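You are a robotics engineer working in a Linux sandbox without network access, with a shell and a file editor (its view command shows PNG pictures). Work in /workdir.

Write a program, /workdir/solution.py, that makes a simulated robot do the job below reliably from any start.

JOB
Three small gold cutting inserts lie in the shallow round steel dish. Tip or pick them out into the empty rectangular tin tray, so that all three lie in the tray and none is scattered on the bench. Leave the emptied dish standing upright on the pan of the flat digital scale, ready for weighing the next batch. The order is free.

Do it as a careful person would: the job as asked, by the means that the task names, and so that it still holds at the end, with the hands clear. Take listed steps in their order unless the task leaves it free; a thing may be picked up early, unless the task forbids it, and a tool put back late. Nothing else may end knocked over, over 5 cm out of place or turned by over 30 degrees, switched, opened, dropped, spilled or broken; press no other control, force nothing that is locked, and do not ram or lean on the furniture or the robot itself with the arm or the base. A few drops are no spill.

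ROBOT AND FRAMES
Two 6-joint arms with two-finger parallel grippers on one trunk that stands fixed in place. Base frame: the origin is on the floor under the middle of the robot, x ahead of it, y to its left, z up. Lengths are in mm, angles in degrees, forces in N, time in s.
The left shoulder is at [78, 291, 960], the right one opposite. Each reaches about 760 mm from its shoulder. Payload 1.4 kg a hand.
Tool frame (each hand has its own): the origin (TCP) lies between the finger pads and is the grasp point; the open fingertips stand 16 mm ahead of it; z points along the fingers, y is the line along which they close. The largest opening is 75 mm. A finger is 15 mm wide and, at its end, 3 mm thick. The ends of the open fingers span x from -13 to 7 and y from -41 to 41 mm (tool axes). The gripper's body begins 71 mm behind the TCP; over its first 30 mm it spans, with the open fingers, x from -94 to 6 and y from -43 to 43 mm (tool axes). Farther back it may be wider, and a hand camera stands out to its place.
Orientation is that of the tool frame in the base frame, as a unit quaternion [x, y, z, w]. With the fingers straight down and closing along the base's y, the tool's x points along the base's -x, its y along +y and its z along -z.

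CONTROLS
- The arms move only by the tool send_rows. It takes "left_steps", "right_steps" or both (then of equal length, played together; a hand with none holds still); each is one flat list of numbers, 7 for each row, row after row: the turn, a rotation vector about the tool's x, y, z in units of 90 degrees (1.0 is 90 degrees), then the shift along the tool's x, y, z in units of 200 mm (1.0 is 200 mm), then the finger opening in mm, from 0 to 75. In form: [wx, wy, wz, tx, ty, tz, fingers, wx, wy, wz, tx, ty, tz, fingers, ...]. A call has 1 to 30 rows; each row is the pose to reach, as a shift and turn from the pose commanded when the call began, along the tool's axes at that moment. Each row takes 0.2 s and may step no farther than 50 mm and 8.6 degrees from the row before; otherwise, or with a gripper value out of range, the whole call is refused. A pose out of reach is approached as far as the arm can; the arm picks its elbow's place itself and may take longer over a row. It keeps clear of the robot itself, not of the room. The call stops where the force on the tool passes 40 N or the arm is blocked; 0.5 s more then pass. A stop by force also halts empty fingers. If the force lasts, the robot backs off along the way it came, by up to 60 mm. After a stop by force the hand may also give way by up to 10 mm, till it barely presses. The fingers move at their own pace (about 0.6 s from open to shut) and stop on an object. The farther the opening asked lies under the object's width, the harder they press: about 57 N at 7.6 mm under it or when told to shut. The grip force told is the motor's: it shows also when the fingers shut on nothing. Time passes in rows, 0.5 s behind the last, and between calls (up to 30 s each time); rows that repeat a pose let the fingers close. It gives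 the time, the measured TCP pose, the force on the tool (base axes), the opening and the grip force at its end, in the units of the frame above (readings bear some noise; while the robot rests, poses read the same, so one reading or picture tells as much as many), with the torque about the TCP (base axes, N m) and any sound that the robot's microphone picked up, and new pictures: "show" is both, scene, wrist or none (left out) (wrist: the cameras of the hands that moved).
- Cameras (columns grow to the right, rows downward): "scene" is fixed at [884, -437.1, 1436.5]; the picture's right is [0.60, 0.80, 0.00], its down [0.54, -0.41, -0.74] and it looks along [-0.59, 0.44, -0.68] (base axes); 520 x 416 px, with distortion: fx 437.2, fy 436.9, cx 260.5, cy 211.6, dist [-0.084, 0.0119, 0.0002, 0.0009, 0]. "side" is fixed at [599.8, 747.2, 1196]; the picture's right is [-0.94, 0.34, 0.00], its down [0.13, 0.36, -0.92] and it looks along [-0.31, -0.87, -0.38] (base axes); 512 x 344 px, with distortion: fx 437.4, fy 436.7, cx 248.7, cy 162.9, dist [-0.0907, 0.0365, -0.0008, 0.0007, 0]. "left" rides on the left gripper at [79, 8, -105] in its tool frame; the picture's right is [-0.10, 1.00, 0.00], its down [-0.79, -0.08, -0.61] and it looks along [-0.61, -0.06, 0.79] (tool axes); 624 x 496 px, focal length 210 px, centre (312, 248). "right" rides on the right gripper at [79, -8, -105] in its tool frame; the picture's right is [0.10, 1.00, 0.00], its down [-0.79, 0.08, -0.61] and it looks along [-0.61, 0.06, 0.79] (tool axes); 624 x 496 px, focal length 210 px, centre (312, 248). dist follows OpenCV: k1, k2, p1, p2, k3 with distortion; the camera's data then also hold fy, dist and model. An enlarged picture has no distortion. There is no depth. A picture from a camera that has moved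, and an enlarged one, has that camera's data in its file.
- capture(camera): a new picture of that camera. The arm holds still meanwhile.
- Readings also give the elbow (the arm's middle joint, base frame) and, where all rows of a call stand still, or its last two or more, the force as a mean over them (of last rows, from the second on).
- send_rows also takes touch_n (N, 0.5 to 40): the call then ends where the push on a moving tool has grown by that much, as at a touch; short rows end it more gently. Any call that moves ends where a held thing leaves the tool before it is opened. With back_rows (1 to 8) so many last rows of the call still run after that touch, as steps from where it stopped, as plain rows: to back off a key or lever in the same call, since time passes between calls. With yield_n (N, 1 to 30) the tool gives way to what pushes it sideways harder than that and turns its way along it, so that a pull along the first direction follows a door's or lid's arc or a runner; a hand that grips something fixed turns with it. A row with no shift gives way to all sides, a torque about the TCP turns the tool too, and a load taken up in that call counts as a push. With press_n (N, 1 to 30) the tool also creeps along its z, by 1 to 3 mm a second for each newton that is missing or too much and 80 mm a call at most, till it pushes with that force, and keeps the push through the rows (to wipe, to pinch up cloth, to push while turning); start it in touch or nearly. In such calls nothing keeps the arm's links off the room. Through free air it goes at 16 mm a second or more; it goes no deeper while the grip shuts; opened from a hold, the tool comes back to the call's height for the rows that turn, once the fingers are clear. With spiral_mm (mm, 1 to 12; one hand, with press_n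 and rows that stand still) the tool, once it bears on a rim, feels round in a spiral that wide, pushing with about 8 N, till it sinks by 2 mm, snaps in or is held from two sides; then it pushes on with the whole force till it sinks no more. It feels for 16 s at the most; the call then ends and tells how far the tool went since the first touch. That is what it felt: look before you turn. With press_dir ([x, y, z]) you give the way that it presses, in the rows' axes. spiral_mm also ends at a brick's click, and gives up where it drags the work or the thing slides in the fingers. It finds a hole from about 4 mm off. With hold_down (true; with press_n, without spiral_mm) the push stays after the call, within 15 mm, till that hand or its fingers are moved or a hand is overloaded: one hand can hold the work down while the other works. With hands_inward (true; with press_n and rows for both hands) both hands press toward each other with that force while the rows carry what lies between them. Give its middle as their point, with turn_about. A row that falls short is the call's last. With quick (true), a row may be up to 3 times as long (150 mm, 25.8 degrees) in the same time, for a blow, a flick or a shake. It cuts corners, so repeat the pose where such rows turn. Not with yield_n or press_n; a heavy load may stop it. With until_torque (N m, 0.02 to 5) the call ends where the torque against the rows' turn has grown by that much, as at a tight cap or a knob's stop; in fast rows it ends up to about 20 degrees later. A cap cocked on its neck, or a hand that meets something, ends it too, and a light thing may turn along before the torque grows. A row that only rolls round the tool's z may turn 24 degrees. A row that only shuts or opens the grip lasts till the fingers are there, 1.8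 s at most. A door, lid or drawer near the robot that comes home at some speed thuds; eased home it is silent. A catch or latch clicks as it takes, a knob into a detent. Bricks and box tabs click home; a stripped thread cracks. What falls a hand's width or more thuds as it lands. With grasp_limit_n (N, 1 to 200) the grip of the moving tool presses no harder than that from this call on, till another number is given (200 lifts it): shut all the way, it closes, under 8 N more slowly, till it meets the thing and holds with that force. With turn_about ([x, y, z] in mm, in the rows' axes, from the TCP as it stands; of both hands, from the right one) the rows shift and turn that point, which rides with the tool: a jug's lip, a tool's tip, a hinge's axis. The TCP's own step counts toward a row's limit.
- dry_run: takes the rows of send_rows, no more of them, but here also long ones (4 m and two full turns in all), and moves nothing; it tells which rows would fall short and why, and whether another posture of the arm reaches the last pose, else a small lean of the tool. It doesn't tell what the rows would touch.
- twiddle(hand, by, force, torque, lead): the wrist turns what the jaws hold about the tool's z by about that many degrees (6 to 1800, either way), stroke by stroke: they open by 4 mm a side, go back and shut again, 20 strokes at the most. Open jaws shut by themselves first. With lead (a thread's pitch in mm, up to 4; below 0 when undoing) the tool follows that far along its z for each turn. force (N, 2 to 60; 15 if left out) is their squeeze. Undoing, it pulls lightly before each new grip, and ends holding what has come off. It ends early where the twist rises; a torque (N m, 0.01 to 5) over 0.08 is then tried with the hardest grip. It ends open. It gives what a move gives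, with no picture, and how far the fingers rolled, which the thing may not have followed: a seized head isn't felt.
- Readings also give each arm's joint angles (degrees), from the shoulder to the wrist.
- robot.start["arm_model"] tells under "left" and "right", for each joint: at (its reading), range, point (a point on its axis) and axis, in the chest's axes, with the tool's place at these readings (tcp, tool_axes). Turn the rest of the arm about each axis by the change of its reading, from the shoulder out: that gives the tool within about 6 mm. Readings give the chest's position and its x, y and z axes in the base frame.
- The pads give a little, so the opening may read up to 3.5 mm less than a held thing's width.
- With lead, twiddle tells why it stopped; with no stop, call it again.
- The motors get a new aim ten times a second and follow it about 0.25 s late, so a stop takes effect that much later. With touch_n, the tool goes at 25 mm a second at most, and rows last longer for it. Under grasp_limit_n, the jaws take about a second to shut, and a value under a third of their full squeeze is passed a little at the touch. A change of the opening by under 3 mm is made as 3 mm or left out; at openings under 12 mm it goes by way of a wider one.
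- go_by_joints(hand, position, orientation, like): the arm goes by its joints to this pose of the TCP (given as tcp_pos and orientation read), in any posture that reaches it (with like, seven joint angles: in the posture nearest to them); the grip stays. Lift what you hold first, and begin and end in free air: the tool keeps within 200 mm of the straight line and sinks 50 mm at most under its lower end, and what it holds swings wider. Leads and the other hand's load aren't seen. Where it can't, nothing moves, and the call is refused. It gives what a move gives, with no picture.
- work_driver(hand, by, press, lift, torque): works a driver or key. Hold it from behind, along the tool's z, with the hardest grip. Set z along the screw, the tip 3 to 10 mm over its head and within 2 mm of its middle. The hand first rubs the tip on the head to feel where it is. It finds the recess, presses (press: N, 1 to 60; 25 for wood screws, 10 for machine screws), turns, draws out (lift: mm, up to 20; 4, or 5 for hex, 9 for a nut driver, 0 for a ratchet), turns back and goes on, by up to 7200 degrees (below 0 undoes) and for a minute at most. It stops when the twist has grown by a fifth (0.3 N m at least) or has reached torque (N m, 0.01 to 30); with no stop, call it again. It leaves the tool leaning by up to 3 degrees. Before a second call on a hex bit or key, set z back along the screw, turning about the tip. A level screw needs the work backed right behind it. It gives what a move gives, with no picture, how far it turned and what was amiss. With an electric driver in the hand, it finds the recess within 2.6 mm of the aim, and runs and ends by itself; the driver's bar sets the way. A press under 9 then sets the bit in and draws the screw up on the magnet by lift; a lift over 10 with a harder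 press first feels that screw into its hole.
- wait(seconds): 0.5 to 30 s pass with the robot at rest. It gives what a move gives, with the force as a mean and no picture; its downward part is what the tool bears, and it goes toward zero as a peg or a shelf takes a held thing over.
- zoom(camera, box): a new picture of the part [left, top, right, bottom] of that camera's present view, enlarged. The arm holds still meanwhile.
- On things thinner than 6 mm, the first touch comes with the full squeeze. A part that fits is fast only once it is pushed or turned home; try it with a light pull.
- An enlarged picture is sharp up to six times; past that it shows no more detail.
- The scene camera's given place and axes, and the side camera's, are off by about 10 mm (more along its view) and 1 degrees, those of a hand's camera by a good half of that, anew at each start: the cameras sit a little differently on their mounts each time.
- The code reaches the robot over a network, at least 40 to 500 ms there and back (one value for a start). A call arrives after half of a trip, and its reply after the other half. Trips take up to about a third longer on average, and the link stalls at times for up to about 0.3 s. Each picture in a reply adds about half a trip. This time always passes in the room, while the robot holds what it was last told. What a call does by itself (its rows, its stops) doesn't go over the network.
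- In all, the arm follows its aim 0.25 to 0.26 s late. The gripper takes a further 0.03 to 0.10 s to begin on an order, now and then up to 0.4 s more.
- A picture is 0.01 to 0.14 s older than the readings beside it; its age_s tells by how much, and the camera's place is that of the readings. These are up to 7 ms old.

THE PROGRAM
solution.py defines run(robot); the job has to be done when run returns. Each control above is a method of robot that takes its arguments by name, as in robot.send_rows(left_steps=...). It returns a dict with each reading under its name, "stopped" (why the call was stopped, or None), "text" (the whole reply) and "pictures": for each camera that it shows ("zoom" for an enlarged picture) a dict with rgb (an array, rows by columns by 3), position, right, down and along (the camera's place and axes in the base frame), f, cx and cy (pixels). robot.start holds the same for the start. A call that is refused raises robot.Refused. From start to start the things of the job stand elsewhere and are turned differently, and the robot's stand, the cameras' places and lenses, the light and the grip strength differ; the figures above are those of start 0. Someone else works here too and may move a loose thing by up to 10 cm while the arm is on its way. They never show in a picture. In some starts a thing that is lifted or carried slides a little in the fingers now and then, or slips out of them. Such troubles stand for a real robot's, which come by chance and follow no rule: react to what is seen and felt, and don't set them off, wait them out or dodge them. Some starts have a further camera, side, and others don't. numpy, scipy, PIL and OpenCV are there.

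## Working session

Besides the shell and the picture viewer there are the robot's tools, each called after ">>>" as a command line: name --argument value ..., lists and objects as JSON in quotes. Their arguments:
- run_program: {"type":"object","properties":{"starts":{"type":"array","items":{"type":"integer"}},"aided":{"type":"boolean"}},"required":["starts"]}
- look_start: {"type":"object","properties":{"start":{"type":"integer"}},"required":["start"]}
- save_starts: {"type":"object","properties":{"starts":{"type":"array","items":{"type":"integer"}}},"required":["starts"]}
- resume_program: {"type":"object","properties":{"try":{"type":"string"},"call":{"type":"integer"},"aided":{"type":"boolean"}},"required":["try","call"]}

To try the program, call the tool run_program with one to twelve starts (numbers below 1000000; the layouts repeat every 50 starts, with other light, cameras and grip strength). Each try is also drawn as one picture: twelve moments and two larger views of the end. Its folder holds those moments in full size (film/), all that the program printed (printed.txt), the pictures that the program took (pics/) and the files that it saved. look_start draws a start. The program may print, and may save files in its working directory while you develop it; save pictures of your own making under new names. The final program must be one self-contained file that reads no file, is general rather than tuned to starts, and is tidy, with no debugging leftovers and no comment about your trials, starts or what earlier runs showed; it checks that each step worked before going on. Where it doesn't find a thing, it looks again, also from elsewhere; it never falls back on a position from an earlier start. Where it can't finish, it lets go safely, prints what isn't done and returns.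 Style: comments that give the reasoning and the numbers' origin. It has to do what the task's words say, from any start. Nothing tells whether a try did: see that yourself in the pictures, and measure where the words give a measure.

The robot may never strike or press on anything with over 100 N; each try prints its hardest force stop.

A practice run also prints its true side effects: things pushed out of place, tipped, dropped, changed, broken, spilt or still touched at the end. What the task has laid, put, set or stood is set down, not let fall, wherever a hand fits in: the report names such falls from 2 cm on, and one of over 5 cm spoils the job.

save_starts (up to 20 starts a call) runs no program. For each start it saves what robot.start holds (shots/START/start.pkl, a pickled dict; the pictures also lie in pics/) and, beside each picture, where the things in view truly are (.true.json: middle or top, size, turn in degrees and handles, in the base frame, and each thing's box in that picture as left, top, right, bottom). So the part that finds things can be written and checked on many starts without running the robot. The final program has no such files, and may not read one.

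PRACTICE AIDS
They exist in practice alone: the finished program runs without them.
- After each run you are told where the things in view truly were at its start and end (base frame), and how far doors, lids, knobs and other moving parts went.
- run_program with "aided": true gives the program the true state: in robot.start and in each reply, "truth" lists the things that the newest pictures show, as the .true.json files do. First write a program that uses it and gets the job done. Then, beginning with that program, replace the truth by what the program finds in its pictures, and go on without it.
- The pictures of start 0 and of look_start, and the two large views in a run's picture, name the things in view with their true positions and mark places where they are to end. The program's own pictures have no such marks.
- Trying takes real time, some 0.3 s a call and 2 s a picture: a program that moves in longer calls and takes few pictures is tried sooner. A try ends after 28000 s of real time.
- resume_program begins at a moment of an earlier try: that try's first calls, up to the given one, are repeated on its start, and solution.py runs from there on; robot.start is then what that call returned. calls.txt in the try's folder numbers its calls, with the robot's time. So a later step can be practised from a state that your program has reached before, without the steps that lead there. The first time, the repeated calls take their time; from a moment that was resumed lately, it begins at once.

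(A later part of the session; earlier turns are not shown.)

>>> run_program --starts '[163,214,369,420,522,573,624,675,726,778]'

```text
start 163: the program ran to its end; ended at 224 s after 142 calls; force stops 0; side effects: none; picture: runs/013_start163/film.png
truly, at the start (base frame, mm): carbide turning insert middle [515.0, 2.0, 796.0], turned -90.0 degrees; tin tray top [561.0, -264.0, 783.0], turned -151.0 degrees; carbide turning insert middle [515.0, -42.0, 796.0], turned -90.0 degrees; carbide turning insert middle [554.0, -20.0, 796.0], turned -90.0 degrees; steel parts dish middle [530.0, -20.0, 801.0], turned -90.0 degrees; parts scale pan top [518.0, 180.0, 798.0], turned -90.0 degrees; parts scale tare button middle [414.0, 125.0, 799.0], slid to -0.0 (shut 0.0, open 2.0); parts scale middle [500.0, 180.0, 789.0], turned -90.0 degrees; tin tray middle [561.0, -264.0, 789.0], turned -151.0 degrees
truly, at the end (base frame, mm): carbide turning insert middle [533.0, -281.0, 786.0], turned -138.0 degrees; tin tray top [561.0, -264.0, 783.0], turned -151.0 degrees; carbide turning insert middle [558.0, -267.0, 786.0], turned -136.0 degrees; carbide turning insert middle [578.0, -239.0, 786.0], turned -133.0 degrees; steel parts dish middle [522.0, 180.0, 819.0], turned -74.0 degrees; parts scale pan top [518.0, 180.0, 798.0], turned -90.0 degrees; parts scale tare button middle [414.0, 125.0, 799.0], slid to -0.0 (shut 0.0, open 2.0); parts scale middle [500.0, 180.0, 789.0], turned -90.0 degrees; tin tray middle [561.0, -264.0, 789.0], turned -151.0 degrees; flat steel bar middle [635.0, 400.0, 782.0], turned -85.0 degrees; 4 mm twist drill bit middle [675.0, 260.0, 827.0], turned 90.0 degrees; 5 mm twist drill bit middle [675.0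, 230.0, 833.0], turned -145.0 degrees; drill stand middle [675.0, 200.0, 800.0], turned -90.0 degrees; cut-off axle rod middle [605.0, -600.0, 786.0], turned -87.0 degrees
truly, parts that move: parts scale tare button slides from 0 (shut) to 2 (open) mm: -0 at the start, -0 to -0 on the way, -0 at the end; caliper slider slides from 0 (shut) to 140 (open) mm: 0 at the start, 0 to 0 on the way, 0 at the end; left tool rest slides from 0 (shut) to 14 (open) mm: 0 at the start, 0 to 0 on the way, 0 at the end
calls 142 cpu 19 picks 3 takes 1 stops 0

start 214: the program ran to its end; ended at 203 s after 139 calls; force stops 0; side effects: none; picture: runs/013_start214/film.png
truly, at the start (base frame, mm): carbide turning insert middle [415.0, 52.0, 796.0], turned -90.0 degrees; tin tray top [467.0, -207.0, 783.0], turned -119.0 degrees; carbide turning insert middle [415.0, 8.0, 796.0], turned -90.0 degrees; carbide turning insert middle [454.0, 30.0, 796.0], turned -90.0 degrees; steel parts dish middle [430.0, 30.0, 801.0], turned -90.0 degrees; parts scale pan top [418.0, 230.0, 798.0], turned -90.0 degrees; parts scale tare button middle [314.0, 175.0, 799.0], slid to -0.0 (shut 0.0, open 2.0); parts scale middle [400.0, 230.0, 789.0], turned -90.0 degrees; tin tray middle [467.0, -207.0, 789.0], turned -119.0 degrees; 5 mm twist drill bit middle [575.0, 280.0, 833.0], turned -145.0 degrees; drill stand middle [575.0, 250.0, 800.0], turned -90.0 degrees; 4 mm twist drill bit middle [575.0, 310.0, 827.0], turned 90.0 degrees; flat steel bar middle [535.0, 450.0, 782.0], turned -85.0 degrees; digital caliper middle [670.0, 245.0, 784.0], turned -90.0 degrees
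truly, at the end (base frame, mm): carbide turning insert middle [480.0, -182.0, 786.0], turned -123.0 degrees; tin tray top [467.0, -207.0, 783.0], turned -119.0 degrees; carbide turning insert middle [465.0, -209.0, 786.0], turned -126.0 degrees; carbide turning insert middle [452.0, -235.0, 786.0], turned -129.0 degrees; steel parts dish middle [422.0, 227.0, 819.0], turned -58.0 degrees; parts scale pan top [418.0, 230.0, 798.0], turned -90.0 degrees; parts scale middle [400.0, 230.0, 789.0], turned -90.0 degrees; parts scale tare button middle [314.0, 175.0, 799.0], slid to -0.0 (shut 0.0, open 2.0); tin tray middle [467.0, -207.0, 789.0], turned -119.0 degrees; 4 mm twist drill bit middle [575.0, 310.0, 827.0], turned 90.0 degrees; 5 mm twist drill bit middle [575.0, 280.0, 833.0], turned -145.0 degrees; flat steel bar middle [535.0, 450.0, 782.0], turned -85.0 degrees; drill stand middle [575.0, 250.0, 800.0], turned -90.0 degrees; cut-off axle rod middle [505.0, -550.0, 786.0], turned -87.0 degrees; cut-off bolt middle [549.0, -548.0, 785.0], turned -70.0 degrees; caliper slider middle [679.0, 312.0, 787.0], slid to 0.0 (shut 0.0, open 140.0)
truly, parts that move: parts scale tare button slides from 0 (shut) to 2 (open) mm: -0 at the start, -0 to -0 on the way, -0 at the end; caliper slider slides from 0 (shut) to 140 (open) mm: 0 at the start, 0 to 0 on the way, 0 at the end
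calls 139 cpu 20 picks 3 takes 1 stops 0

start 369: the program ran to its end; ended at 212 s after 141 calls; force stops 0; side effects: none; picture: runs/013_start369/film.png
truly, at the start (base frame, mm): carbide turning insert middle [515.0, -48.0, 796.0], turned -90.0 degrees; tin tray top [418.0, -270.0, 783.0], turned 54.0 degrees; carbide turning insert middle [515.0, -92.0, 796.0], turned -90.0 degrees; carbide turning insert middle [554.0, -70.0, 796.0], turned -90.0 degrees; steel parts dish middle [530.0, -70.0, 801.0], turned -90.0 degrees; parts scale pan top [518.0, 130.0, 798.0], turned -90.0 degrees; tin tray middle [418.0, -270.0, 789.0], turned 54.0 degrees; parts scale tare button middle [414.0, 75.0, 799.0], slid to -0.0 (shut 0.0, open 2.0); parts scale middle [500.0, 130.0, 789.0], turned -90.0 degrees
truly, at the end (base frame, mm): carbide turning insert middle [402.0, -296.0, 786.0], turned -141.0 degrees; tin tray top [418.0, -270.0, 783.0], turned 54.0 degrees; carbide turning insert middle [415.0, -271.0, 786.0], turned -136.0 degrees; carbide turning insert middle [432.0, -246.0, 786.0], turned -134.0 degrees; steel parts dish middle [526.0, 124.0, 819.0], turned -74.0 degrees; parts scale pan top [518.0, 130.0, 798.0], turned -90.0 degrees; tin tray middle [418.0, -270.0, 789.0], turned 54.0 degrees; parts scale tare button middle [414.0, 75.0, 799.0], slid to -0.0 (shut 0.0, open 2.0); parts scale middle [500.0, 130.0, 789.0], turned -90.0 degrees; flat steel bar middle [635.0, 350.0, 782.0], turned -85.0 degrees; 4 mm twist drill bit middle [675.0, 210.0, 827.0], turned 90.0 degrees; 5 mm twist drill bit middle [675.0, 180.0, 833.0], turned -145.0 degrees
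truly, parts that move: parts scale tare button slides from 0 (shut) to 2 (open) mm: -0 at the start, -0 to -0 on the way, -0 at the end; vice jaw slides from 0 (shut) to 80 (open) mm: 0 at the start, 0 to 0 on the way, 0 at the end; vice screw bar turns from 0 (shut) to 200 (open) degrees: 0 at the start, 0 to 0 on the way, 0 at the end; caliper slider slides from 0 (shut) to 140 (open) mm: 0 at the start, 0 to 0 on the way, 0 at the end
calls 141 cpu 18 picks 3 takes 1 stops 0

start 420: the program ran to its end; ended at 229 s after 152 calls; force stops 0; side effects: none; picture: runs/013_start420/film.png
truly, at the start (base frame, mm): carbide turning insert middle [515.0, -48.0, 796.0], turned -90.0 degrees; tin tray top [555.0, -278.0, 783.0], turned -146.0 degrees; carbide turning insert middle [515.0, -92.0, 796.0], turned -90.0 degrees; carbide turning insert middle [554.0, -70.0, 796.0], turned -90.0 degrees; steel parts dish middle [530.0, -70.0, 801.0], turned -90.0 degrees; parts scale pan top [518.0, 130.0, 798.0], turned -90.0 degrees; parts scale tare button middle [414.0, 75.0, 799.0], slid to -0.0 (shut 0.0, open 2.0); parts scale middle [500.0, 130.0, 789.0], turned -90.0 degrees; tin tray middle [555.0, -278.0, 789.0], turned -146.0 degrees; 5 mm twist drill bit middle [675.0, 180.0, 833.0], turned -145.0 degrees; 4 mm twist drill bit middle [675.0, 210.0, 827.0], turned 90.0 degrees; drill stand middle [675.0, 150.0, 800.0], turned -90.0 degrees; flat steel bar middle [635.0, 350.0, 782.0], turned -85.0 degrees
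truly, at the end (base frame, mm): carbide turning insert middle [578.0, -261.0, 786.0], turned -137.0 degrees; tin tray top [555.0, -278.0, 783.0], turned -146.0 degrees; carbide turning insert middle [550.0, -281.0, 786.0], turned -137.0 degrees; carbide turning insert middle [536.0, -307.0, 786.0], turned -140.0 degrees; steel parts dish middle [525.0, 126.0, 819.0], turned -80.0 degrees; parts scale pan top [518.0, 130.0, 798.0], turned -90.0 degrees; tin tray middle [555.0, -278.0, 789.0], turned -146.0 degrees; parts scale tare button middle [414.0, 75.0, 799.0], slid to -0.0 (shut 0.0, open 2.0); parts scale middle [500.0, 130.0, 789.0], turned -90.0 degrees; flat steel bar middle [635.0, 350.0, 782.0], turned -85.0 degrees; vice jaw middle [335.0, 750.0, 850.0], slid to 0.0 (shut 0.0, open 80.0); vice screw bar middle [260.0, 750.0, 826.0], turned to 0.0 degrees (shut 0.0, open 200.0); 4 mm twist drill bit middle [675.0, 210.0, 827.0], turned 90.0 degrees; 5 mm twist drill bit middle [675.0, 180.0, 833.0], turned -145.0 degrees
truly, parts that move: parts scale tare button slides from 0 (shut) to 2 (open) mm: -0 at the start, -0 to -0 on the way, -0 at the end; vice jaw slides from 0 (shut) to 80 (open) mm: 0 at the start, 0 to 0 on the way, 0 at the end; vice screw bar turns from 0 (shut) to 200 (open) degrees: 0 at the start, 0 to 0 on the way, 0 at the end; caliper slider slides from 0 (shut) to 140 (open) mm: 0 at the start, 0 to 0 on the way, 0 at the end
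calls 152 cpu 21 picks 3 takes 1 stops 0

start 522: the program ran to its end; ended at 265 s after 149 calls; force stops 0; side effects: none; picture: runs/013_start522/film.png
truly, at the start (base frame, mm): carbide turning insert middle [415.0, -48.0, 796.0], turned -90.0 degrees; tin tray top [374.0, -273.0, 783.0], turned 168.0 degrees; carbide turning insert middle [415.0, -92.0, 796.0], turned -90.0 degrees; carbide turning insert middle [454.0, -70.0, 796.0], turned -90.0 degrees; steel parts dish middle [430.0, -70.0, 801.0], turned -90.0 degrees; parts scale pan top [418.0, 130.0, 798.0], turned -90.0 degrees; parts scale tare button middle [314.0, 75.0, 799.0], slid to -0.0 (shut 0.0, open 2.0); tin tray middle [374.0, -273.0, 789.0], turned 168.0 degrees; parts scale middle [400.0, 130.0, 789.0], turned -90.0 degrees; 5 mm twist drill bit middle [575.0, 180.0, 833.0], turned -145.0 degrees; 4 mm twist drill bit middle [575.0, 210.0, 827.0], turned 90.0 degrees; drill stand middle [575.0, 150.0, 800.0], turned -90.0 degrees; centre punch middle [650.0, -280.0, 785.0], turned -22.0 degrees; flat steel bar middle [535.0, 350.0, 782.0], turned -85.0 degrees
truly, at the end (base frame, mm): carbide turning insert middle [342.0, -267.0, 786.0], turned -134.0 degrees; tin tray top [374.0, -273.0, 783.0], turned 168.0 degrees; carbide turning insert middle [374.0, -275.0, 786.0], turned -136.0 degrees; carbide turning insert middle [406.0, -281.0, 786.0], turned -138.0 degrees; steel parts dish middle [419.0, 127.0, 819.0], turned -71.0 degrees; parts scale pan top [418.0, 130.0, 798.0], turned -90.0 degrees; tin tray middle [374.0, -273.0, 789.0], turned 168.0 degrees; parts scale middle [400.0, 130.0, 789.0], turned -90.0 degrees; flat steel bar middle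 [535.0, 350.0, 782.0], turned -85.0 degrees; parts scale tare button middle [314.0, 75.0, 799.0], slid to -0.0 (shut 0.0, open 2.0); 4 mm twist drill bit middle [575.0, 210.0, 827.0], turned 90.0 degrees; 5 mm twist drill bit middle [575.0, 180.0, 833.0], turned -145.0 degrees; drill stand middle [575.0, 150.0, 800.0], turned -90.0 degrees; centre punch middle [650.0, -280.0, 785.0], turned -22.0 degrees; cut-off axle rod middle [505.0, -650.0, 786.0], turned -87.0 degrees; cut-off bolt middle [549.0, -648.0, 785.0], turned -70.0 degrees
truly, parts that move: parts scale tare button slides from 0 (shut) to 2 (open) mm: -0 at the start, -0 to -0 on the way, -0 at the end; vice jaw slides from 0 (shut) to 80 (open) mm: 0 at the start, 0 to 0 on the way, 0 at the end; caliper slider slides from 0 (shut) to 140 (open) mm: 0 at the start, 0 to 0 on the way, 0 at the end
calls 149 cpu 19 picks 3 takes 1 stops 0

start 573: the program ran to its end; ended at 256 s after 151 calls; force stops 0; side effects: none; picture: runs/013_start573/film.png
truly, at the start (base frame, mm): carbide turning insert middle [515.0, -48.0, 796.0], turned -90.0 degrees; tin tray top [554.0, -277.0, 783.0], turned -90.0 degrees; carbide turning insert middle [515.0, -92.0, 796.0], turned -90.0 degrees; carbide turning insert middle [554.0, -70.0, 796.0], turned -90.0 degrees; steel parts dish middle [530.0, -70.0, 801.0], turned -90.0 degrees; parts scale pan top [518.0, 130.0, 798.0], turned -90.0 degrees; parts scale tare button middle [414.0, 75.0, 799.0], slid to -0.0 (shut 0.0, open 2.0); parts scale middle [500.0, 130.0, 789.0], turned -90.0 degrees; tin tray middle [554.0, -277.0, 789.0], turned -90.0 degrees; 5 mm twist drill bit middle [675.0, 180.0, 833.0], turned -145.0 degrees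; 4 mm twist drill bit middle [675.0, 210.0, 827.0], turned 90.0 degrees; drill stand middle [675.0, 150.0, 800.0], turned -90.0 degrees; flat steel bar middle [635.0, 350.0, 782.0], turned -85.0 degrees
truly, at the end (base frame, mm): carbide turning insert middle [550.0, -247.0, 786.0], turned -137.0 degrees; tin tray top [554.0, -277.0, 783.0], turned -90.0 degrees; carbide turning insert middle [549.0, -279.0, 786.0], turned -139.0 degrees; carbide turning insert middle [552.0, -309.0, 786.0], turned -143.0 degrees; steel parts dish middle [524.0, 124.0, 819.0], turned -79.0 degrees; parts scale pan top [518.0, 130.0, 798.0], turned -90.0 degrees; tin tray middle [554.0, -277.0, 789.0], turned -90.0 degrees; parts scale tare button middle [414.0, 75.0, 799.0], slid to -0.0 (shut 0.0, open 2.0); parts scale middle [500.0, 130.0, 789.0], turned -90.0 degrees; flat steel bar middle [635.0, 350.0, 782.0], turned -85.0 degrees; vice jaw middle [335.0, 750.0, 850.0], slid to 0.0 (shut 0.0, open 80.0); vice screw bar middle [260.0, 750.0, 826.0], turned to 0.0 degrees (shut 0.0, open 200.0); 4 mm twist drill bit middle [675.0, 210.0, 827.0], turned 90.0 degrees; 5 mm twist drill bit middle [675.0, 180.0, 833.0], turned -145.0 degrees
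truly, parts that move: parts scale tare button slides from 0 (shut) to 2 (open) mm: -0 at the start, -0 to -0 on the way, -0 at the end; vice jaw slides from 0 (shut) to 80 (open) mm: 0 at the start, 0 to 0 on the way, 0 at the end; vice screw bar turns from 0 (shut) to 200 (open) degrees: 0 at the start, 0 to 0 on the way, 0 at the end; caliper slider slides from 0 (shut) to 140 (open) mm: 0 at the start, 0 to 0 on the way, 0 at the end; left tool rest slides from 0 (shut) to 14 (open) mm: 0 at the start, 0 to 0 on the way, 0 at the end
calls 151 cpu 19 picks 3 takes 1 stops 0

start 624: the program ran to its end; ended at 240 s after 149 calls; force stops 0; side effects: none; picture: runs/013_start624/film.png
truly, at the start (base frame, mm): carbide turning insert middle [465.0, 2.0, 796.0], turned -90.0 degrees; tin tray top [500.0, -231.0, 783.0], turned 76.0 degrees; carbide turning insert middle [465.0, -42.0, 796.0], turned -90.0 degrees; carbide turning insert middle [504.0, -20.0, 796.0], turned -90.0 degrees; steel parts dish middle [480.0, -20.0, 801.0], turned -90.0 degrees; parts scale pan top [468.0, 180.0, 798.0], turned -90.0 degrees; parts scale tare button middle [364.0, 125.0, 799.0], slid to -0.0 (shut 0.0, open 2.0); parts scale middle [450.0, 180.0, 789.0], turned -90.0 degrees; tin tray middle [500.0, -231.0, 789.0], turned 76.0 degrees; 5 mm twist drill bit middle [625.0, 230.0, 833.0], turned -145.0 degrees; drill stand middle [625.0, 200.0, 800.0], turned -90.0 degrees; 4 mm twist drill bit middle [625.0, 260.0, 827.0], turned 90.0 degrees; flat steel bar middle [585.0, 400.0, 782.0], turned -85.0 degrees; centre punch middle [700.0, -231.0, 785.0], turned -22.0 degrees
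truly, at the end (base frame, mm): carbide turning insert middle [504.0, -203.0, 786.0], turned -126.0 degrees; tin tray top [500.0, -232.0, 783.0], turned 76.0 degrees; carbide turning insert middle [500.0, -233.0, 786.0], turned -130.0 degrees; carbide turning insert middle [496.0, -262.0, 786.0], turned -133.0 degrees; steel parts dish middle [474.0, 177.0, 819.0], turned -71.0 degrees; parts scale pan top [468.0, 180.0, 798.0], turned -90.0 degrees; parts scale tare button middle [364.0, 125.0, 799.0], slid to -0.0 (shut 0.0, open 2.0); parts scale middle [450.0, 180.0, 789.0], turned -90.0 degrees; tin tray middle [500.0, -232.0, 789.0], turned 76.0 degrees; flat steel bar middle [585.0, 400.0, 782.0], turned -85.0 degrees; 4 mm twist drill bit middle [625.0, 260.0, 827.0], turned 90.0 degrees; 5 mm twist drill bit middle [625.0, 230.0, 833.0], turned -145.0 degrees; drill stand middle [625.0, 200.0, 800.0], turned -90.0 degrees; cut-off axle rod middle [555.0, -600.0, 786.0], turned -87.0 degrees; cut-off bolt middle [599.0, -598.0, 785.0], turned -70.0 degrees
truly, parts that move: parts scale tare button slides from 0 (shut) to 2 (open) mm: -0 at the start, -0 to -0 on the way, -0 at the end; caliper slider slides from 0 (shut) to 140 (open) mm: 0 at the start, 0 to 0 on the way, 0 at the end
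calls 149 cpu 18 picks 3 takes 1 stops 0

start 675: the program ran to its end; ended at 216 s after 138 calls; force stops 0; side effects: none; picture: runs/013_start675/film.png
truly, at the start (base frame, mm): carbide turning insert middle [465.0, 52.0, 796.0], turned -90.0 degrees; tin tray top [459.0, -256.0, 783.0], turned 61.0 degrees; carbide turning insert middle [465.0, 8.0, 796.0], turned -90.0 degrees; carbide turning insert middle [504.0, 30.0, 796.0], turned -90.0 degrees; steel parts dish middle [480.0, 30.0, 801.0], turned -90.0 degrees; parts scale pan top [468.0, 230.0, 798.0], turned -90.0 degrees; parts scale tare button middle [364.0, 175.0, 799.0], slid to -0.0 (shut 0.0, open 2.0); parts scale middle [450.0, 230.0, 789.0], turned -90.0 degrees; tin tray middle [459.0, -256.0, 789.0], turned 61.0 degrees; 5 mm twist drill bit middle [625.0, 280.0, 833.0], turned -145.0 degrees; drill stand middle [625.0, 250.0, 800.0], turned -90.0 degrees; 4 mm twist drill bit middle [625.0, 310.0, 827.0], turned 90.0 degrees; centre punch middle [700.0, -181.0, 785.0], turned -22.0 degrees
truly, at the end (base frame, mm): carbide turning insert middle [440.0, -285.0, 786.0], turned -135.0 degrees; tin tray top [459.0, -256.0, 783.0], turned 61.0 degrees; carbide turning insert middle [457.0, -258.0, 786.0], turned -133.0 degrees; carbide turning insert middle [473.0, -231.0, 786.0], turned -128.0 degrees; steel parts dish middle [473.0, 227.0, 819.0], turned -77.0 degrees; parts scale pan top [468.0, 230.0, 798.0], turned -90.0 degrees; parts scale tare button middle [364.0, 175.0, 799.0], slid to -0.0 (shut 0.0, open 2.0); parts scale middle [450.0, 230.0, 789.0], turned -90.0 degrees; tin tray middle [459.0, -256.0, 789.0], turned 61.0 degrees; flat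 steel bar middle [585.0, 450.0, 782.0], turned -85.0 degrees; 4 mm twist drill bit middle [625.0, 310.0, 827.0], turned 90.0 degrees; 5 mm twist drill bit middle [625.0, 280.0, 833.0], turned -145.0 degrees; cut-off axle rod middle [555.0, -550.0, 786.0], turned -87.0 degrees; drill stand middle [625.0, 250.0, 800.0], turned -90.0 degrees; cut-off bolt middle [599.0, -548.0, 785.0], turned -70.0 degrees
truly, parts that move: parts scale tare button slides from 0 (shut) to 2 (open) mm: -0 at the start, -0 to -0 on the way, -0 at the end; caliper slider slides from 0 (shut) to 140 (open) mm: 0 at the start, 0 to 0 on the way, 0 at the end
calls 138 cpu 18 picks 3 takes 1 stops 0

start 726: the program ran to its end; ended at 261 s after 151 calls; force stops 0; side effects: none; picture: runs/013_start726/film.png
truly, at the start (base frame, mm): carbide turning insert middle [465.0, -48.0, 796.0], turned -90.0 degrees; tin tray top [416.0, -340.0, 783.0], turned 70.0 degrees; carbide turning insert middle [465.0, -92.0, 796.0], turned -90.0 degrees; carbide turning insert middle [504.0, -70.0, 796.0], turned -90.0 degrees; steel parts dish middle [480.0, -70.0, 801.0], turned -90.0 degrees; parts scale pan top [468.0, 130.0, 798.0], turned -90.0 degrees; parts scale tare button middle [364.0, 75.0, 799.0], slid to -0.0 (shut 0.0, open 2.0); parts scale middle [450.0, 130.0, 789.0], turned -90.0 degrees; tin tray middle [416.0, -340.0, 789.0], turned 70.0 degrees; 5 mm twist drill bit middle [625.0, 180.0, 833.0], turned -145.0 degrees; 4 mm twist drill bit middle [625.0, 210.0, 827.0], turned 90.0 degrees; drill stand middle [625.0, 150.0, 800.0], turned -90.0 degrees; centre punch middle [700.0, -281.0, 785.0], turned -22.0 degrees; flat steel bar middle [585.0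, 350.0, 782.0], turned -85.0 degrees
truly, at the end (base frame, mm): carbide turning insert middle [400.0, -367.0, 786.0], turned -154.0 degrees; tin tray top [416.0, -340.0, 783.0], turned 70.0 degrees; carbide turning insert middle [412.0, -341.0, 786.0], turned -150.0 degrees; carbide turning insert middle [427.0, -311.0, 786.0], turned -144.0 degrees; steel parts dish middle [473.0, 131.0, 819.0], turned -68.0 degrees; parts scale pan top [468.0, 130.0, 798.0], turned -90.0 degrees; tin tray middle [416.0, -340.0, 789.0], turned 70.0 degrees; parts scale middle [450.0, 130.0, 789.0], turned -90.0 degrees; parts scale tare button middle [364.0, 75.0, 799.0], slid to -0.0 (shut 0.0, open 2.0); flat steel bar middle [585.0, 350.0, 782.0], turned -85.0 degrees; 4 mm twist drill bit middle [625.0, 210.0, 827.0], turned 90.0 degrees; 5 mm twist drill bit middle [625.0, 180.0, 833.0], turned -145.0 degrees; vice jaw middle [285.0, 750.0, 850.0], slid to 0.0 (shut 0.0, open 80.0); drill stand middle [625.0, 150.0, 800.0], turned -90.0 degrees; vice screw bar middle [210.0, 750.0, 826.0], turned to 0.0 degrees (shut 0.0, open 200.0)
truly, parts that move: parts scale tare button slides from 0 (shut) to 2 (open) mm: -0 at the start, -0 to -0 on the way, -0 at the end; vice jaw slides from 0 (shut) to 80 (open) mm: 0 at the start, 0 to 0 on the way, 0 at the end; vice screw bar turns from 0 (shut) to 200 (open) degrees: 0 at the start, 0 to 0 on the way, 0 at the end; caliper slider slides from 0 (shut) to 140 (open) mm: 0 at the start, 0 to 0 on the way, 0 at the end
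calls 151 cpu 19 picks 3 takes 1 stops 0

start 778: the program ran to its end; ended at 257 s after 159 calls; force stops 0; side effects: none; picture: runs/013_start778/film.png
truly, at the start (base frame, mm): carbide turning insert middle [415.0, 2.0, 796.0], turned -90.0 degrees; tin tray top [404.0, -319.0, 783.0], turned -83.0 degrees; carbide turning insert middle [415.0, -42.0, 796.0], turned -90.0 degrees; carbide turning insert middle [454.0, -20.0, 796.0], turned -90.0 degrees; steel parts dish middle [430.0, -20.0, 801.0], turned -90.0 degrees; parts scale pan top [418.0, 180.0, 798.0], turned -90.0 degrees; tin tray middle [404.0, -319.0, 789.0], turned -83.0 degrees; parts scale tare button middle [314.0, 125.0, 799.0], slid to -0.0 (shut 0.0, open 2.0); parts scale middle [400.0, 180.0, 789.0], turned -90.0 degrees; centre punch middle [650.0, -230.0, 785.0], turned -22.0 degrees; 5 mm twist drill bit middle [575.0, 230.0, 833.0], turned -145.0 degrees; drill stand middle [575.0, 200.0, 800.0], turned -90.0 degrees; 4 mm twist drill bit middle [575.0, 260.0, 827.0], turned 90.0 degrees
truly, at the end (base frame, mm): carbide turning insert middle [400.0, -290.0, 786.0], turned -140.0 degrees; tin tray top [404.0, -319.0, 783.0], turned -83.0 degrees; carbide turning insert middle [401.0, -321.0, 786.0], turned -146.0 degrees; carbide turning insert middle [408.0, -351.0, 786.0], turned -150.0 degrees; steel parts dish middle [425.0, 176.0, 819.0], turned -65.0 degrees; parts scale pan top [418.0, 180.0, 798.0], turned -90.0 degrees; tin tray middle [404.0, -319.0, 789.0], turned -83.0 degrees; parts scale middle [400.0, 180.0, 789.0], turned -90.0 degrees; parts scale tare button middle [314.0, 125.0, 799.0], slid to -0.0 (shut 0.0, open 2.0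); flat steel bar middle [535.0, 400.0, 782.0], turned -85.0 degrees; 4 mm twist drill bit middle [575.0, 260.0, 827.0], turned 90.0 degrees; 5 mm twist drill bit middle [575.0, 230.0, 833.0], turned -145.0 degrees; drill stand middle [575.0, 200.0, 800.0], turned -90.0 degrees; cut-off axle rod middle [505.0, -600.0, 786.0], turned -87.0 degrees; cut-off bolt middle [549.0, -598.0, 785.0], turned -70.0 degrees; centre punch middle [650.0, -230.0, 785.0], turned -22.0 degrees
truly, parts that move: parts scale tare button slides from 0 (shut) to 2 (open) mm: -0 at the start, -0 to -0 on the way, -0 at the end; caliper slider slides from 0 (shut) to 140 (open) mm: 0 at the start, 0 to 0 on the way, 0 at the end
calls 159 cpu 18 picks 3 takes 1 stops 0
```

```bash
cd /workdir; ls; ls parts dev runs | head -120; wc -l parts/*.py; cat dev/build.sh
```

```text
dev
parts
pics
runs
shots
solution.py
src
start0
view
dev:
arm1.py
base.py
build.sh
cal.py
camfit.py
collect.py
data.py
exp1.py
fingerfit.py
first_left.pkl
first_right.pkl
hov.pkl
hov2.pkl
kin.py
lv.py
mock.py
mont.py
mounts.pkl
off.py
sheet.py
short.sh
summ.py
t1.py
t2.py
t3.py
t4.py
t5.py
t6.py
t7.py
t8.py
truth.py
vis0.py

parts:
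a_vision.py
b_hand.py
c_job.py
p1_vision.py
sol.py
z_debug.py

runs:
003_start0
004_start0
005_start1
005_start7
006_start1
006_start2
007_start1
007_start2
007_start3
007_start5
008_start10
008_start12
008_start16
008_start17
008_start21
008_start27
008_start4
008_start51
008_start6
008_start8
009_start0
009_start10
009_start3
010_start0
010_start10
010_start3
011_start111
011_start163
011_start214
011_start265
011_start318
011_start369
011_start420
011_start59
012_start0
012_start214
012_start420
013_start163
013_start214
013_start369
013_start420
013_start522
013_start573
013_start624
013_start675
013_start726
013_start778
   313 parts/a_vision.py
   223 parts/b_hand.py
   341 parts/c_job.py
   238 parts/p1_vision.py
   877 parts/sol.py
    43 parts/z_debug.py
  2035 total
cd /workdir; cat parts/a_vision.py parts/b_hand.py parts/c_job.py > parts/sol.py
if [ "$1" = final ]; then cp parts/sol.py solution.py; else cat parts/sol.py parts/z_debug.py > solution.py; fi
python3 -c "import solution" && rm -rf __pycache__
```

```bash
cd /workdir; cat parts/a_vision.py
```

```text
"""Move the three cutting inserts from the dish into the tray, then stand the dish on the scale.

The right hand picks the inserts one by one; the left hand carries the dish by its rim. The arms are
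soft and their readings are some millimetres and degrees off, so every grasp and every set-down is aimed
with the camera of the hand that does it, and heights are confirmed by touch.

Lengths are in mm and angles in degrees. A pose is [x, y, z of the foot, yaw] in the base frame.
"""
import copy

import cv2
import numpy as np
from scipy.ndimage import map_coordinates, maximum_filter
from scipy.signal import correlate
from scipy.spatial.transform import Rotation

# Measured sizes of the bench and the things; heights count from a thing's foot.
BENCH = 780.
DISH_FLOOR, DISH_RIM = 14, 42
TRAY_FLOOR = 4
SCALE_TOP = 18
TRAY_SIZE, SCALE_SIZE = (189, 114), (220, 170)
PAN_OFFSET = 18                 # from the scale's middle to the pan's, away from the display
TIP = np.array([0, 0, 16.])     # midway between the fingertips, in the tool frame
UP = np.array([0, 0, 1.])


class Trouble(Exception):
    """A step that cannot be completed."""


class DishOutOfReach(Trouble):
    """The dish stands too far from the hand that needs it."""


# ---------------------------------------------------------------- geometry

def turn(degrees):
    return Rotation.from_rotvec(degrees, degrees=True).as_matrix()


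def turn_of(matrix):
    return Rotation.from_matrix(matrix).as_rotvec(degrees=True)


def tilted(up):
    """The shortest turn from the vertical to a direction."""
    return Rotation.align_vectors(up, UP)[0].as_matrix()


def unit(angle):
    angle = np.radians(angle)
    return np.stack([np.cos(angle), np.sin(angle), 0 * angle], -1)


def apart(a, b):
    """Horizontal distance."""
    return np.linalg.norm(np.asarray(a)[..., :2] - np.asarray(b)[..., :2], axis=-1)


def placed(points, pose):
    return points @ turn(pose[3] * UP).T + pose[:3]


def outside(point, pose, size):
    """How far a point lies outside a rectangle (negative inside)."""
    local = (np.asarray(point)[..., :3] - pose[:3]) @ turn(pose[3] * UP)
    return (np.abs(local[..., :2]) - np.divide(size, 2)).max(-1)


def attitude(heading, lean, cant=0):
    """Tool axes: fingers down, their tips swung forward along the heading by lean and to its left by cant."""
    return turn(heading * UP) @ turn([cant, 0, 0]) @ turn([0, -lean, 0]) @ np.diag([-1., 1, -1])


def dashes(corners, step):
    """A polyline as tiny dashes [dash, end, xyz], so that a projection gives both place and direction."""
    way = np.r_[0, np.cumsum(np.linalg.norm(np.diff(corners, axis=0), axis=1))]
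    at = np.arange(step / 2, way[-1], step)[:, None] + [-0.1, 0.1]
    return np.stack([np.interp(at, way, column) for column in corners.T], -1)


def ring(length, width, corner, middle, step=4):
    """The dashes of a level, rounded rectangle."""
    angles = np.arange(3., 364, 6)
    corners = np.sign(unit(angles)) * [length / 2 - corner, width / 2 - corner, 0] + corner * unit(angles)
    return dashes(corners + middle, step)


# The measured edges by which each thing is recognised, one array for each height: rim and floor of dish
# and tray; the scale's plate with its tare button and display, which tell its two ends apart.
SHAPES = {
    'dish': [ring(146, 146, 73, DISH_RIM * UP), ring(125, 125, 62.5, DISH_FLOOR * UP, 6)],
    'tray': [ring(*TRAY_SIZE, 12, 18 * UP), ring(170, 96, 8, TRAY_FLOOR * UP, 10)],
    'scale': [np.vstack([ring(*SCALE_SIZE, 18, SCALE_TOP * UP), ring(19, 19, 9.5, [-86, -56, SCALE_TOP], 2),
                         ring(24, 61, 1, [-86, 0, SCALE_TOP], 3)])],
}
YAWS = {'dish': [0], 'tray': range(0, 180, 5), 'scale': range(0, 360, 5)}


def outline(name, pose):
    return placed(np.vstack(SHAPES[name]), pose)


def finger_outline(opening):
    """The last 25 mm of both fingers as the hand's camera sees them, in the tool frame."""
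    corners = np.array([[-25, 0, -9], [-6, 0, 15], [5.5, 0, 16], [5.5, 3, 16], [7, 5.6, -5]]) + [0, opening / 2, 0]
    return np.vstack([dashes(corners, 1), dashes(corners[::-1] * [1, -1, 1], 1)])


# ---------------------------------------------------------------- pictures

def sample(image, pixels):
    return map_coordinates(image, [pixels[..., 1], pixels[..., 0]], order=1)


def blurred(image, sigma):
    if np.iscomplexobj(image):
        return blurred(image.real, sigma) + 1j * blurred(image.imag, sigma)
    return cv2.GaussianBlur(image, (0, 0), sigma)


def gradient(image):
    """Directions in a picture are complex numbers: column + i * row."""
    return (cv2.Sobel(image, cv2.CV_32F, 1, 0) + 1j * cv2.Sobel(image, cv2.CV_32F, 0, 1)) / 8


def normals(ends):
    along = (ends[:, 1] - ends[:, 0]) @ [1, 1j]
    return -1j * along / (np.abs(along) + 1e-12)


def log_colours(rgb, sigma):
    """Differences of these do not depend on the exposure; the 12 keeps the grain of dark parts down."""
    return np.log(blurred(rgb.astype(np.float32), sigma) + 12)


def edge_field(rgb):
    """Edges in brightness or hue, each with a length of 0 to 1 and with twice its angle.

    Steel mirrors the room, so neither an edge's contrast nor which side is the darker can be foretold:
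    squaring drops the sign, and the length levels off from a step of 2 % a pixel on.
    """
    colours = log_colours(rgb, 0.8)
    field = blurred(gradient(colours.mean(2)) ** 2 + gradient(colours[..., 0] - colours[..., 2]) ** 2, 0.8)
    strength = np.sqrt(np.abs(field)) + 1e-9
    return field / (strength * (strength + 0.02))


class View:
    """A hand camera's picture, with the pose that the hand is believed to have had.

    An "error" is what that belief lacks: [tilt about x, tilt about y, height], taken at the fingertips.
    Things of known size on a level bench reveal it. Errors sideways or in heading stay hidden, but do no
    harm, for they shift the fingers and what is seen next to them alike.
    """

    def __init__(self, picture, tip, axes, mount, opening):
        self.rgb, self.focal = picture['rgb'], picture['f']
        self.centre = np.array([picture['cx'], picture['cy']]) - 0.5
        self.tip, self.axes, self.mount, self.opening = tip, axes, mount, opening
        # The gripper fills the picture under a roof that slopes away from the two fingertips.
        left, right = self.tool_pixels(np.array([[7, -opening / 2 - 5, 17], [7, opening / 2 + 5, 17]]))
        rows, columns = np.indices(self.rgb.shape[:2])
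        aside = np.maximum(np.maximum(left[0] - columns, columns - right[0]), 0)
        roof = np.interp(columns, *np.array([left, right]).T) + 0.8 * aside
        self.free = np.pad((rows < roof)[3:-3, 3:-3], 3).astype(np.float32)
        self.edges = edge_field(self.rgb) * self.free

    def hide(self, points):
        """Leave out what lies behind a thing."""
        hull = cv2.convexHull(np.round(self.pixels(points)).astype(np.int32))
        cv2.fillConvexPoly(self.free, hull, 0)
        cv2.polylines(self.free, [hull], True, 0, 7)
        self.edges *= self.free

    def corrected(self, error):
        return self.tip + error[2] * UP, turn([error[0], error[1], 0]) @ self.axes

    def tool_pixels(self, points):
        seen = (points - self.mount[0]) @ self.mount[1].T
        return seen[..., :2] / np.maximum(seen[..., 2:], 1) * self.focal + self.centre

    def pixels(self, points, error=(0, 0, 0)):
        tip, axes = self.corrected(error)
        return self.tool_pixels((points - tip) @ axes + TIP)

    def eye(self, error=(0, 0, 0)):
        tip, axes = self.corrected(error)
        return tip + axes @ (self.mount[0] - TIP)

    def plan(self, middle, half, z, step, error=(0, 0, 0)):
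        """A square of the level plane z as seen from above: its points, colours and visibility."""
        ticks = np.arange(-int(half / step), int(half / step) + 1) * step
        points = np.stack(np.broadcast_arrays(middle[0] + ticks, middle[1] + ticks[:, None], z), -1)
        pixels = self.pixels(points, error).astype(np.float32)
        return (points, cv2.remap(self.rgb, pixels, None, cv2.INTER_LINEAR),
                cv2.remap(self.free, pixels, None, cv2.INTER_NEAREST))

    def camera_place(self):
        """Where the camera really sits on the hand (up to some 15 mm off), and how clearly the fingers told."""
        fingers, (place, axes) = finger_outline(self.opening), self.mount
        normal, best = normals(self.tool_pixels(fingers)), np.zeros(3)
        for span, step, sigma in ((16, 1, 1.2), (1.5, 0.25, 0.7)):
            ticks = np.arange(-span, span + step / 2, step)
            shifts = best + np.stack(np.meshgrid(ticks, ticks, 2 * ticks[abs(ticks) < 0.7 * span]), -1).reshape(-1, 3) @ axes
            slope = gradient(log_colours(self.rgb, sigma).mean(2))
            across = sample(slope, self.tool_pixels(fingers[:, 0] - shifts[:, None])) / normal
            scores = ((across ** 2).real / (np.abs(across) * (np.abs(across) + 0.03) + 1e-9)).mean(1)
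            best = shifts[scores.argmax()]
        return place + best, scores.max()

    def candidates(self, name, near, reach, error):
        """Rough poses with their scores: the shape's edges are slid over plan views, at each yaw."""
        step, layers, scores = 3., [], []
        for shape in SHAPES[name]:
            points, rgb, free = self.plan(near, reach + 120, near[2] + shape[0, 0, 2], step, error)
            layers.append((shape, blurred(edge_field(rgb) * cv2.erode(free, np.ones((7, 7))), 1)))
        for yaw in YAWS[name]:
            scores.append(0)
            for shape, field in layers:
                cells = (shape @ turn(yaw * UP).T)[..., :2] / step + 50
                template = np.zeros((101, 101), np.complex64)
                np.add.at(template, tuple(np.round(cells[:, 0, ::-1].T).astype(int)), normals(cells) ** 2)
                scores[-1] += correlate(field, template, 'same', 'fft').real
        scores = np.array(scores) * (apart(points, near) < reach)
        peaks = np.argwhere((scores == maximum_filter(scores, (3, 7, 7), mode='wrap')) & (scores > 0))
        return [(scores[k, i, j], np.r_[points[i, j, :2], near[2], YAWS[name][k]], error) for k, i, j in peaks]

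    def fit(self, name, pose, error, doubt, reaches):
        """Pull a shape onto the nearest edges; doubt is the error's expected size. Gives (support, pose, error).

        Support is the share of the visible outline that lies on edges of the right direction. A thing that
        is mostly out of sight cannot earn much.
        """
        spread, guess = np.r_[doubt, 30, 30, 0.01, 20], np.r_[0, 0, 0, pose]
        state = np.r_[error, pose]

        def project(state):
            return self.pixels(outline(name, state[3:]), state)

        def probe(ends, offsets):
            normal = normals(ends)
            across = np.c_[normal.real, normal.imag]
            return across, (sample(self.edges, ends[:, :1] + offsets[..., None] * across[:, None]) / normal[:, None] ** 2).real

        for reach in reaches:
            ends, offsets = project(state), np.linspace(-reach, reach, 41)
            per_mm = np.maximum(self.focal / np.linalg.norm(outline(name, state[3:])[:, 0] - self.eye(), axis=1), 0.8)
            across, match = probe(ends, per_mm[:, None] * offsets)
            best = np.argmax(match * np.exp(-0.5 * (offsets / reach) ** 2), 1)
            miss, weight = offsets[best], np.maximum(match[np.arange(len(best)), best], 0)
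            slopes = np.stack([((project(state + d / 100) - ends)[:, 0] * across).sum(1) * 100 / per_mm
                               for d in np.diag(spread)], 1)
            change = np.zeros(len(state))
            for _ in range(4):      # least squares that discount stray edges; about ten dashes count as one reading
                trust = 0.1 * weight / (1 + ((miss - slopes @ change) / (0.35 * reach)) ** 2)
                change = np.linalg.solve(slopes.T @ (slopes * trust[:, None]) + np.eye(len(state)),
                                         slopes.T @ (trust * miss) - (state - guess) / spread)
            state += change * spread
        ends = project(state)
        support = probe(ends, np.array([[-1, 0, 1]]))[1].max(1).sum()
        return support / max(sample(self.free, ends[:, 0]).sum(), 0.6 * len(ends)), state[3:], state[:3]

    def search(self, name, near, reach, doubt):
        """The best (support, pose, error) for a thing within reach of a place."""
        tilts = np.arange(-(doubt[0] // 2), doubt[0] // 2 + 1) * 2.5
        rough = [c for a in tilts for b in tilts for c in self.candidates(name, near, reach, np.array([a, b, 0]))]
        fits = [self.fit(name, pose, error, doubt, (10, 7, 5, 3, 2, 1.5))
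                for _, pose, error in sorted(rough, key=lambda c: -c[0])[:10]]
        if not fits:
            return 0, near, np.zeros(3)
        # A rolled rim shows several edges side by side, so try the neighbouring errors too, each with the
        # thing moved so that it keeps its place in the picture.
        _, pose, error = max(fits, key=lambda fit: fit[0])
        ray = (pose[:3] - self.eye(error)) @ self.corrected(error)[1]
        for other in error + np.vstack([np.diag([1, 1, 4]), -np.diag([1, 1, 4])]):
            eye, way = self.eye(other), self.corrected(other)[1] @ ray
            fits.append(self.fit(name, np.r_[eye + way * (pose[2] - eye[2]) / way[2], pose[3]], other, doubt, (3, 2, 1.5, 1.5)))
        return max(fits, key=lambda fit: fit[0])

    def locate_dish(self, foot, up, reach, doubt):
        """(support, foot, up) of a dish that may hang or stand aslant, starting from a guess.

        The search runs in the dish's own frame, and the error found is laid on the dish instead of the hand.
        """
        inside = copy.copy(self)
        inside.tip, inside.axes = (self.tip - foot[:3]) @ tilted(up), tilted(up).T @ self.axes
        support, pose, error = inside.search('dish', np.zeros(4), reach, doubt)
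        tip, axes = inside.corrected(error)
        swing = self.axes @ axes.T
        return support, self.tip + swing @ (pose[:3] - tip), swing[:, 2]

    def inserts(self, middle, reach, floor):
        """The inserts on a level floor, as rows of [x, y, floor, direction of their flats], clearest first."""
        points, rgb, _ = self.plan(middle, reach + 25, floor + 2, 1.)     # at half their height
        red, green, blue = np.moveaxis(log_colours(rgb, 0.7), -1, 0)
        # Under warm or cold light, grey things keep green - blue near 1.2 * (red - green). Gold lies about
        # 0.4 above that, wood about 0.15; wood is wide, though, and goes with the local median.
        gold = np.clip(green - blue - 1.2 * np.abs(red - green), 0, 1)
        gold -= cv2.medianBlur((gold * 255).astype(np.uint8), 45) / np.float32(255)
        blobs, slope, found = blurred(gold, 3), gradient(gold), []
        peaks = (blobs == maximum_filter(blobs, 9)) & (blobs > 0.1) & (apart(points, middle) < reach)
        for i, j in sorted(np.argwhere(peaks), key=lambda peak: -blobs[tuple(peak)]):
            distance, bright = apart(points, points[i, j]), gold > 0.5 * blobs[i, j]
            near = distance < 13        # an insert is a rhombus of 19 by 16 mm, nearly a square
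            spot = points[bright & near].mean(0)
            if bright[(distance > 16) & (distance < 22)].mean() < 0.2 and all(apart(spot, f) > 11 for f in found):
                flats = np.angle(np.sum(slope[near] ** 4 / (np.abs(slope[near]) ** 2 + 1e-9)), deg=True) / 4
                found.append([*spot[:2], floor, flats])
        return np.reshape(found, (-1, 4))
```

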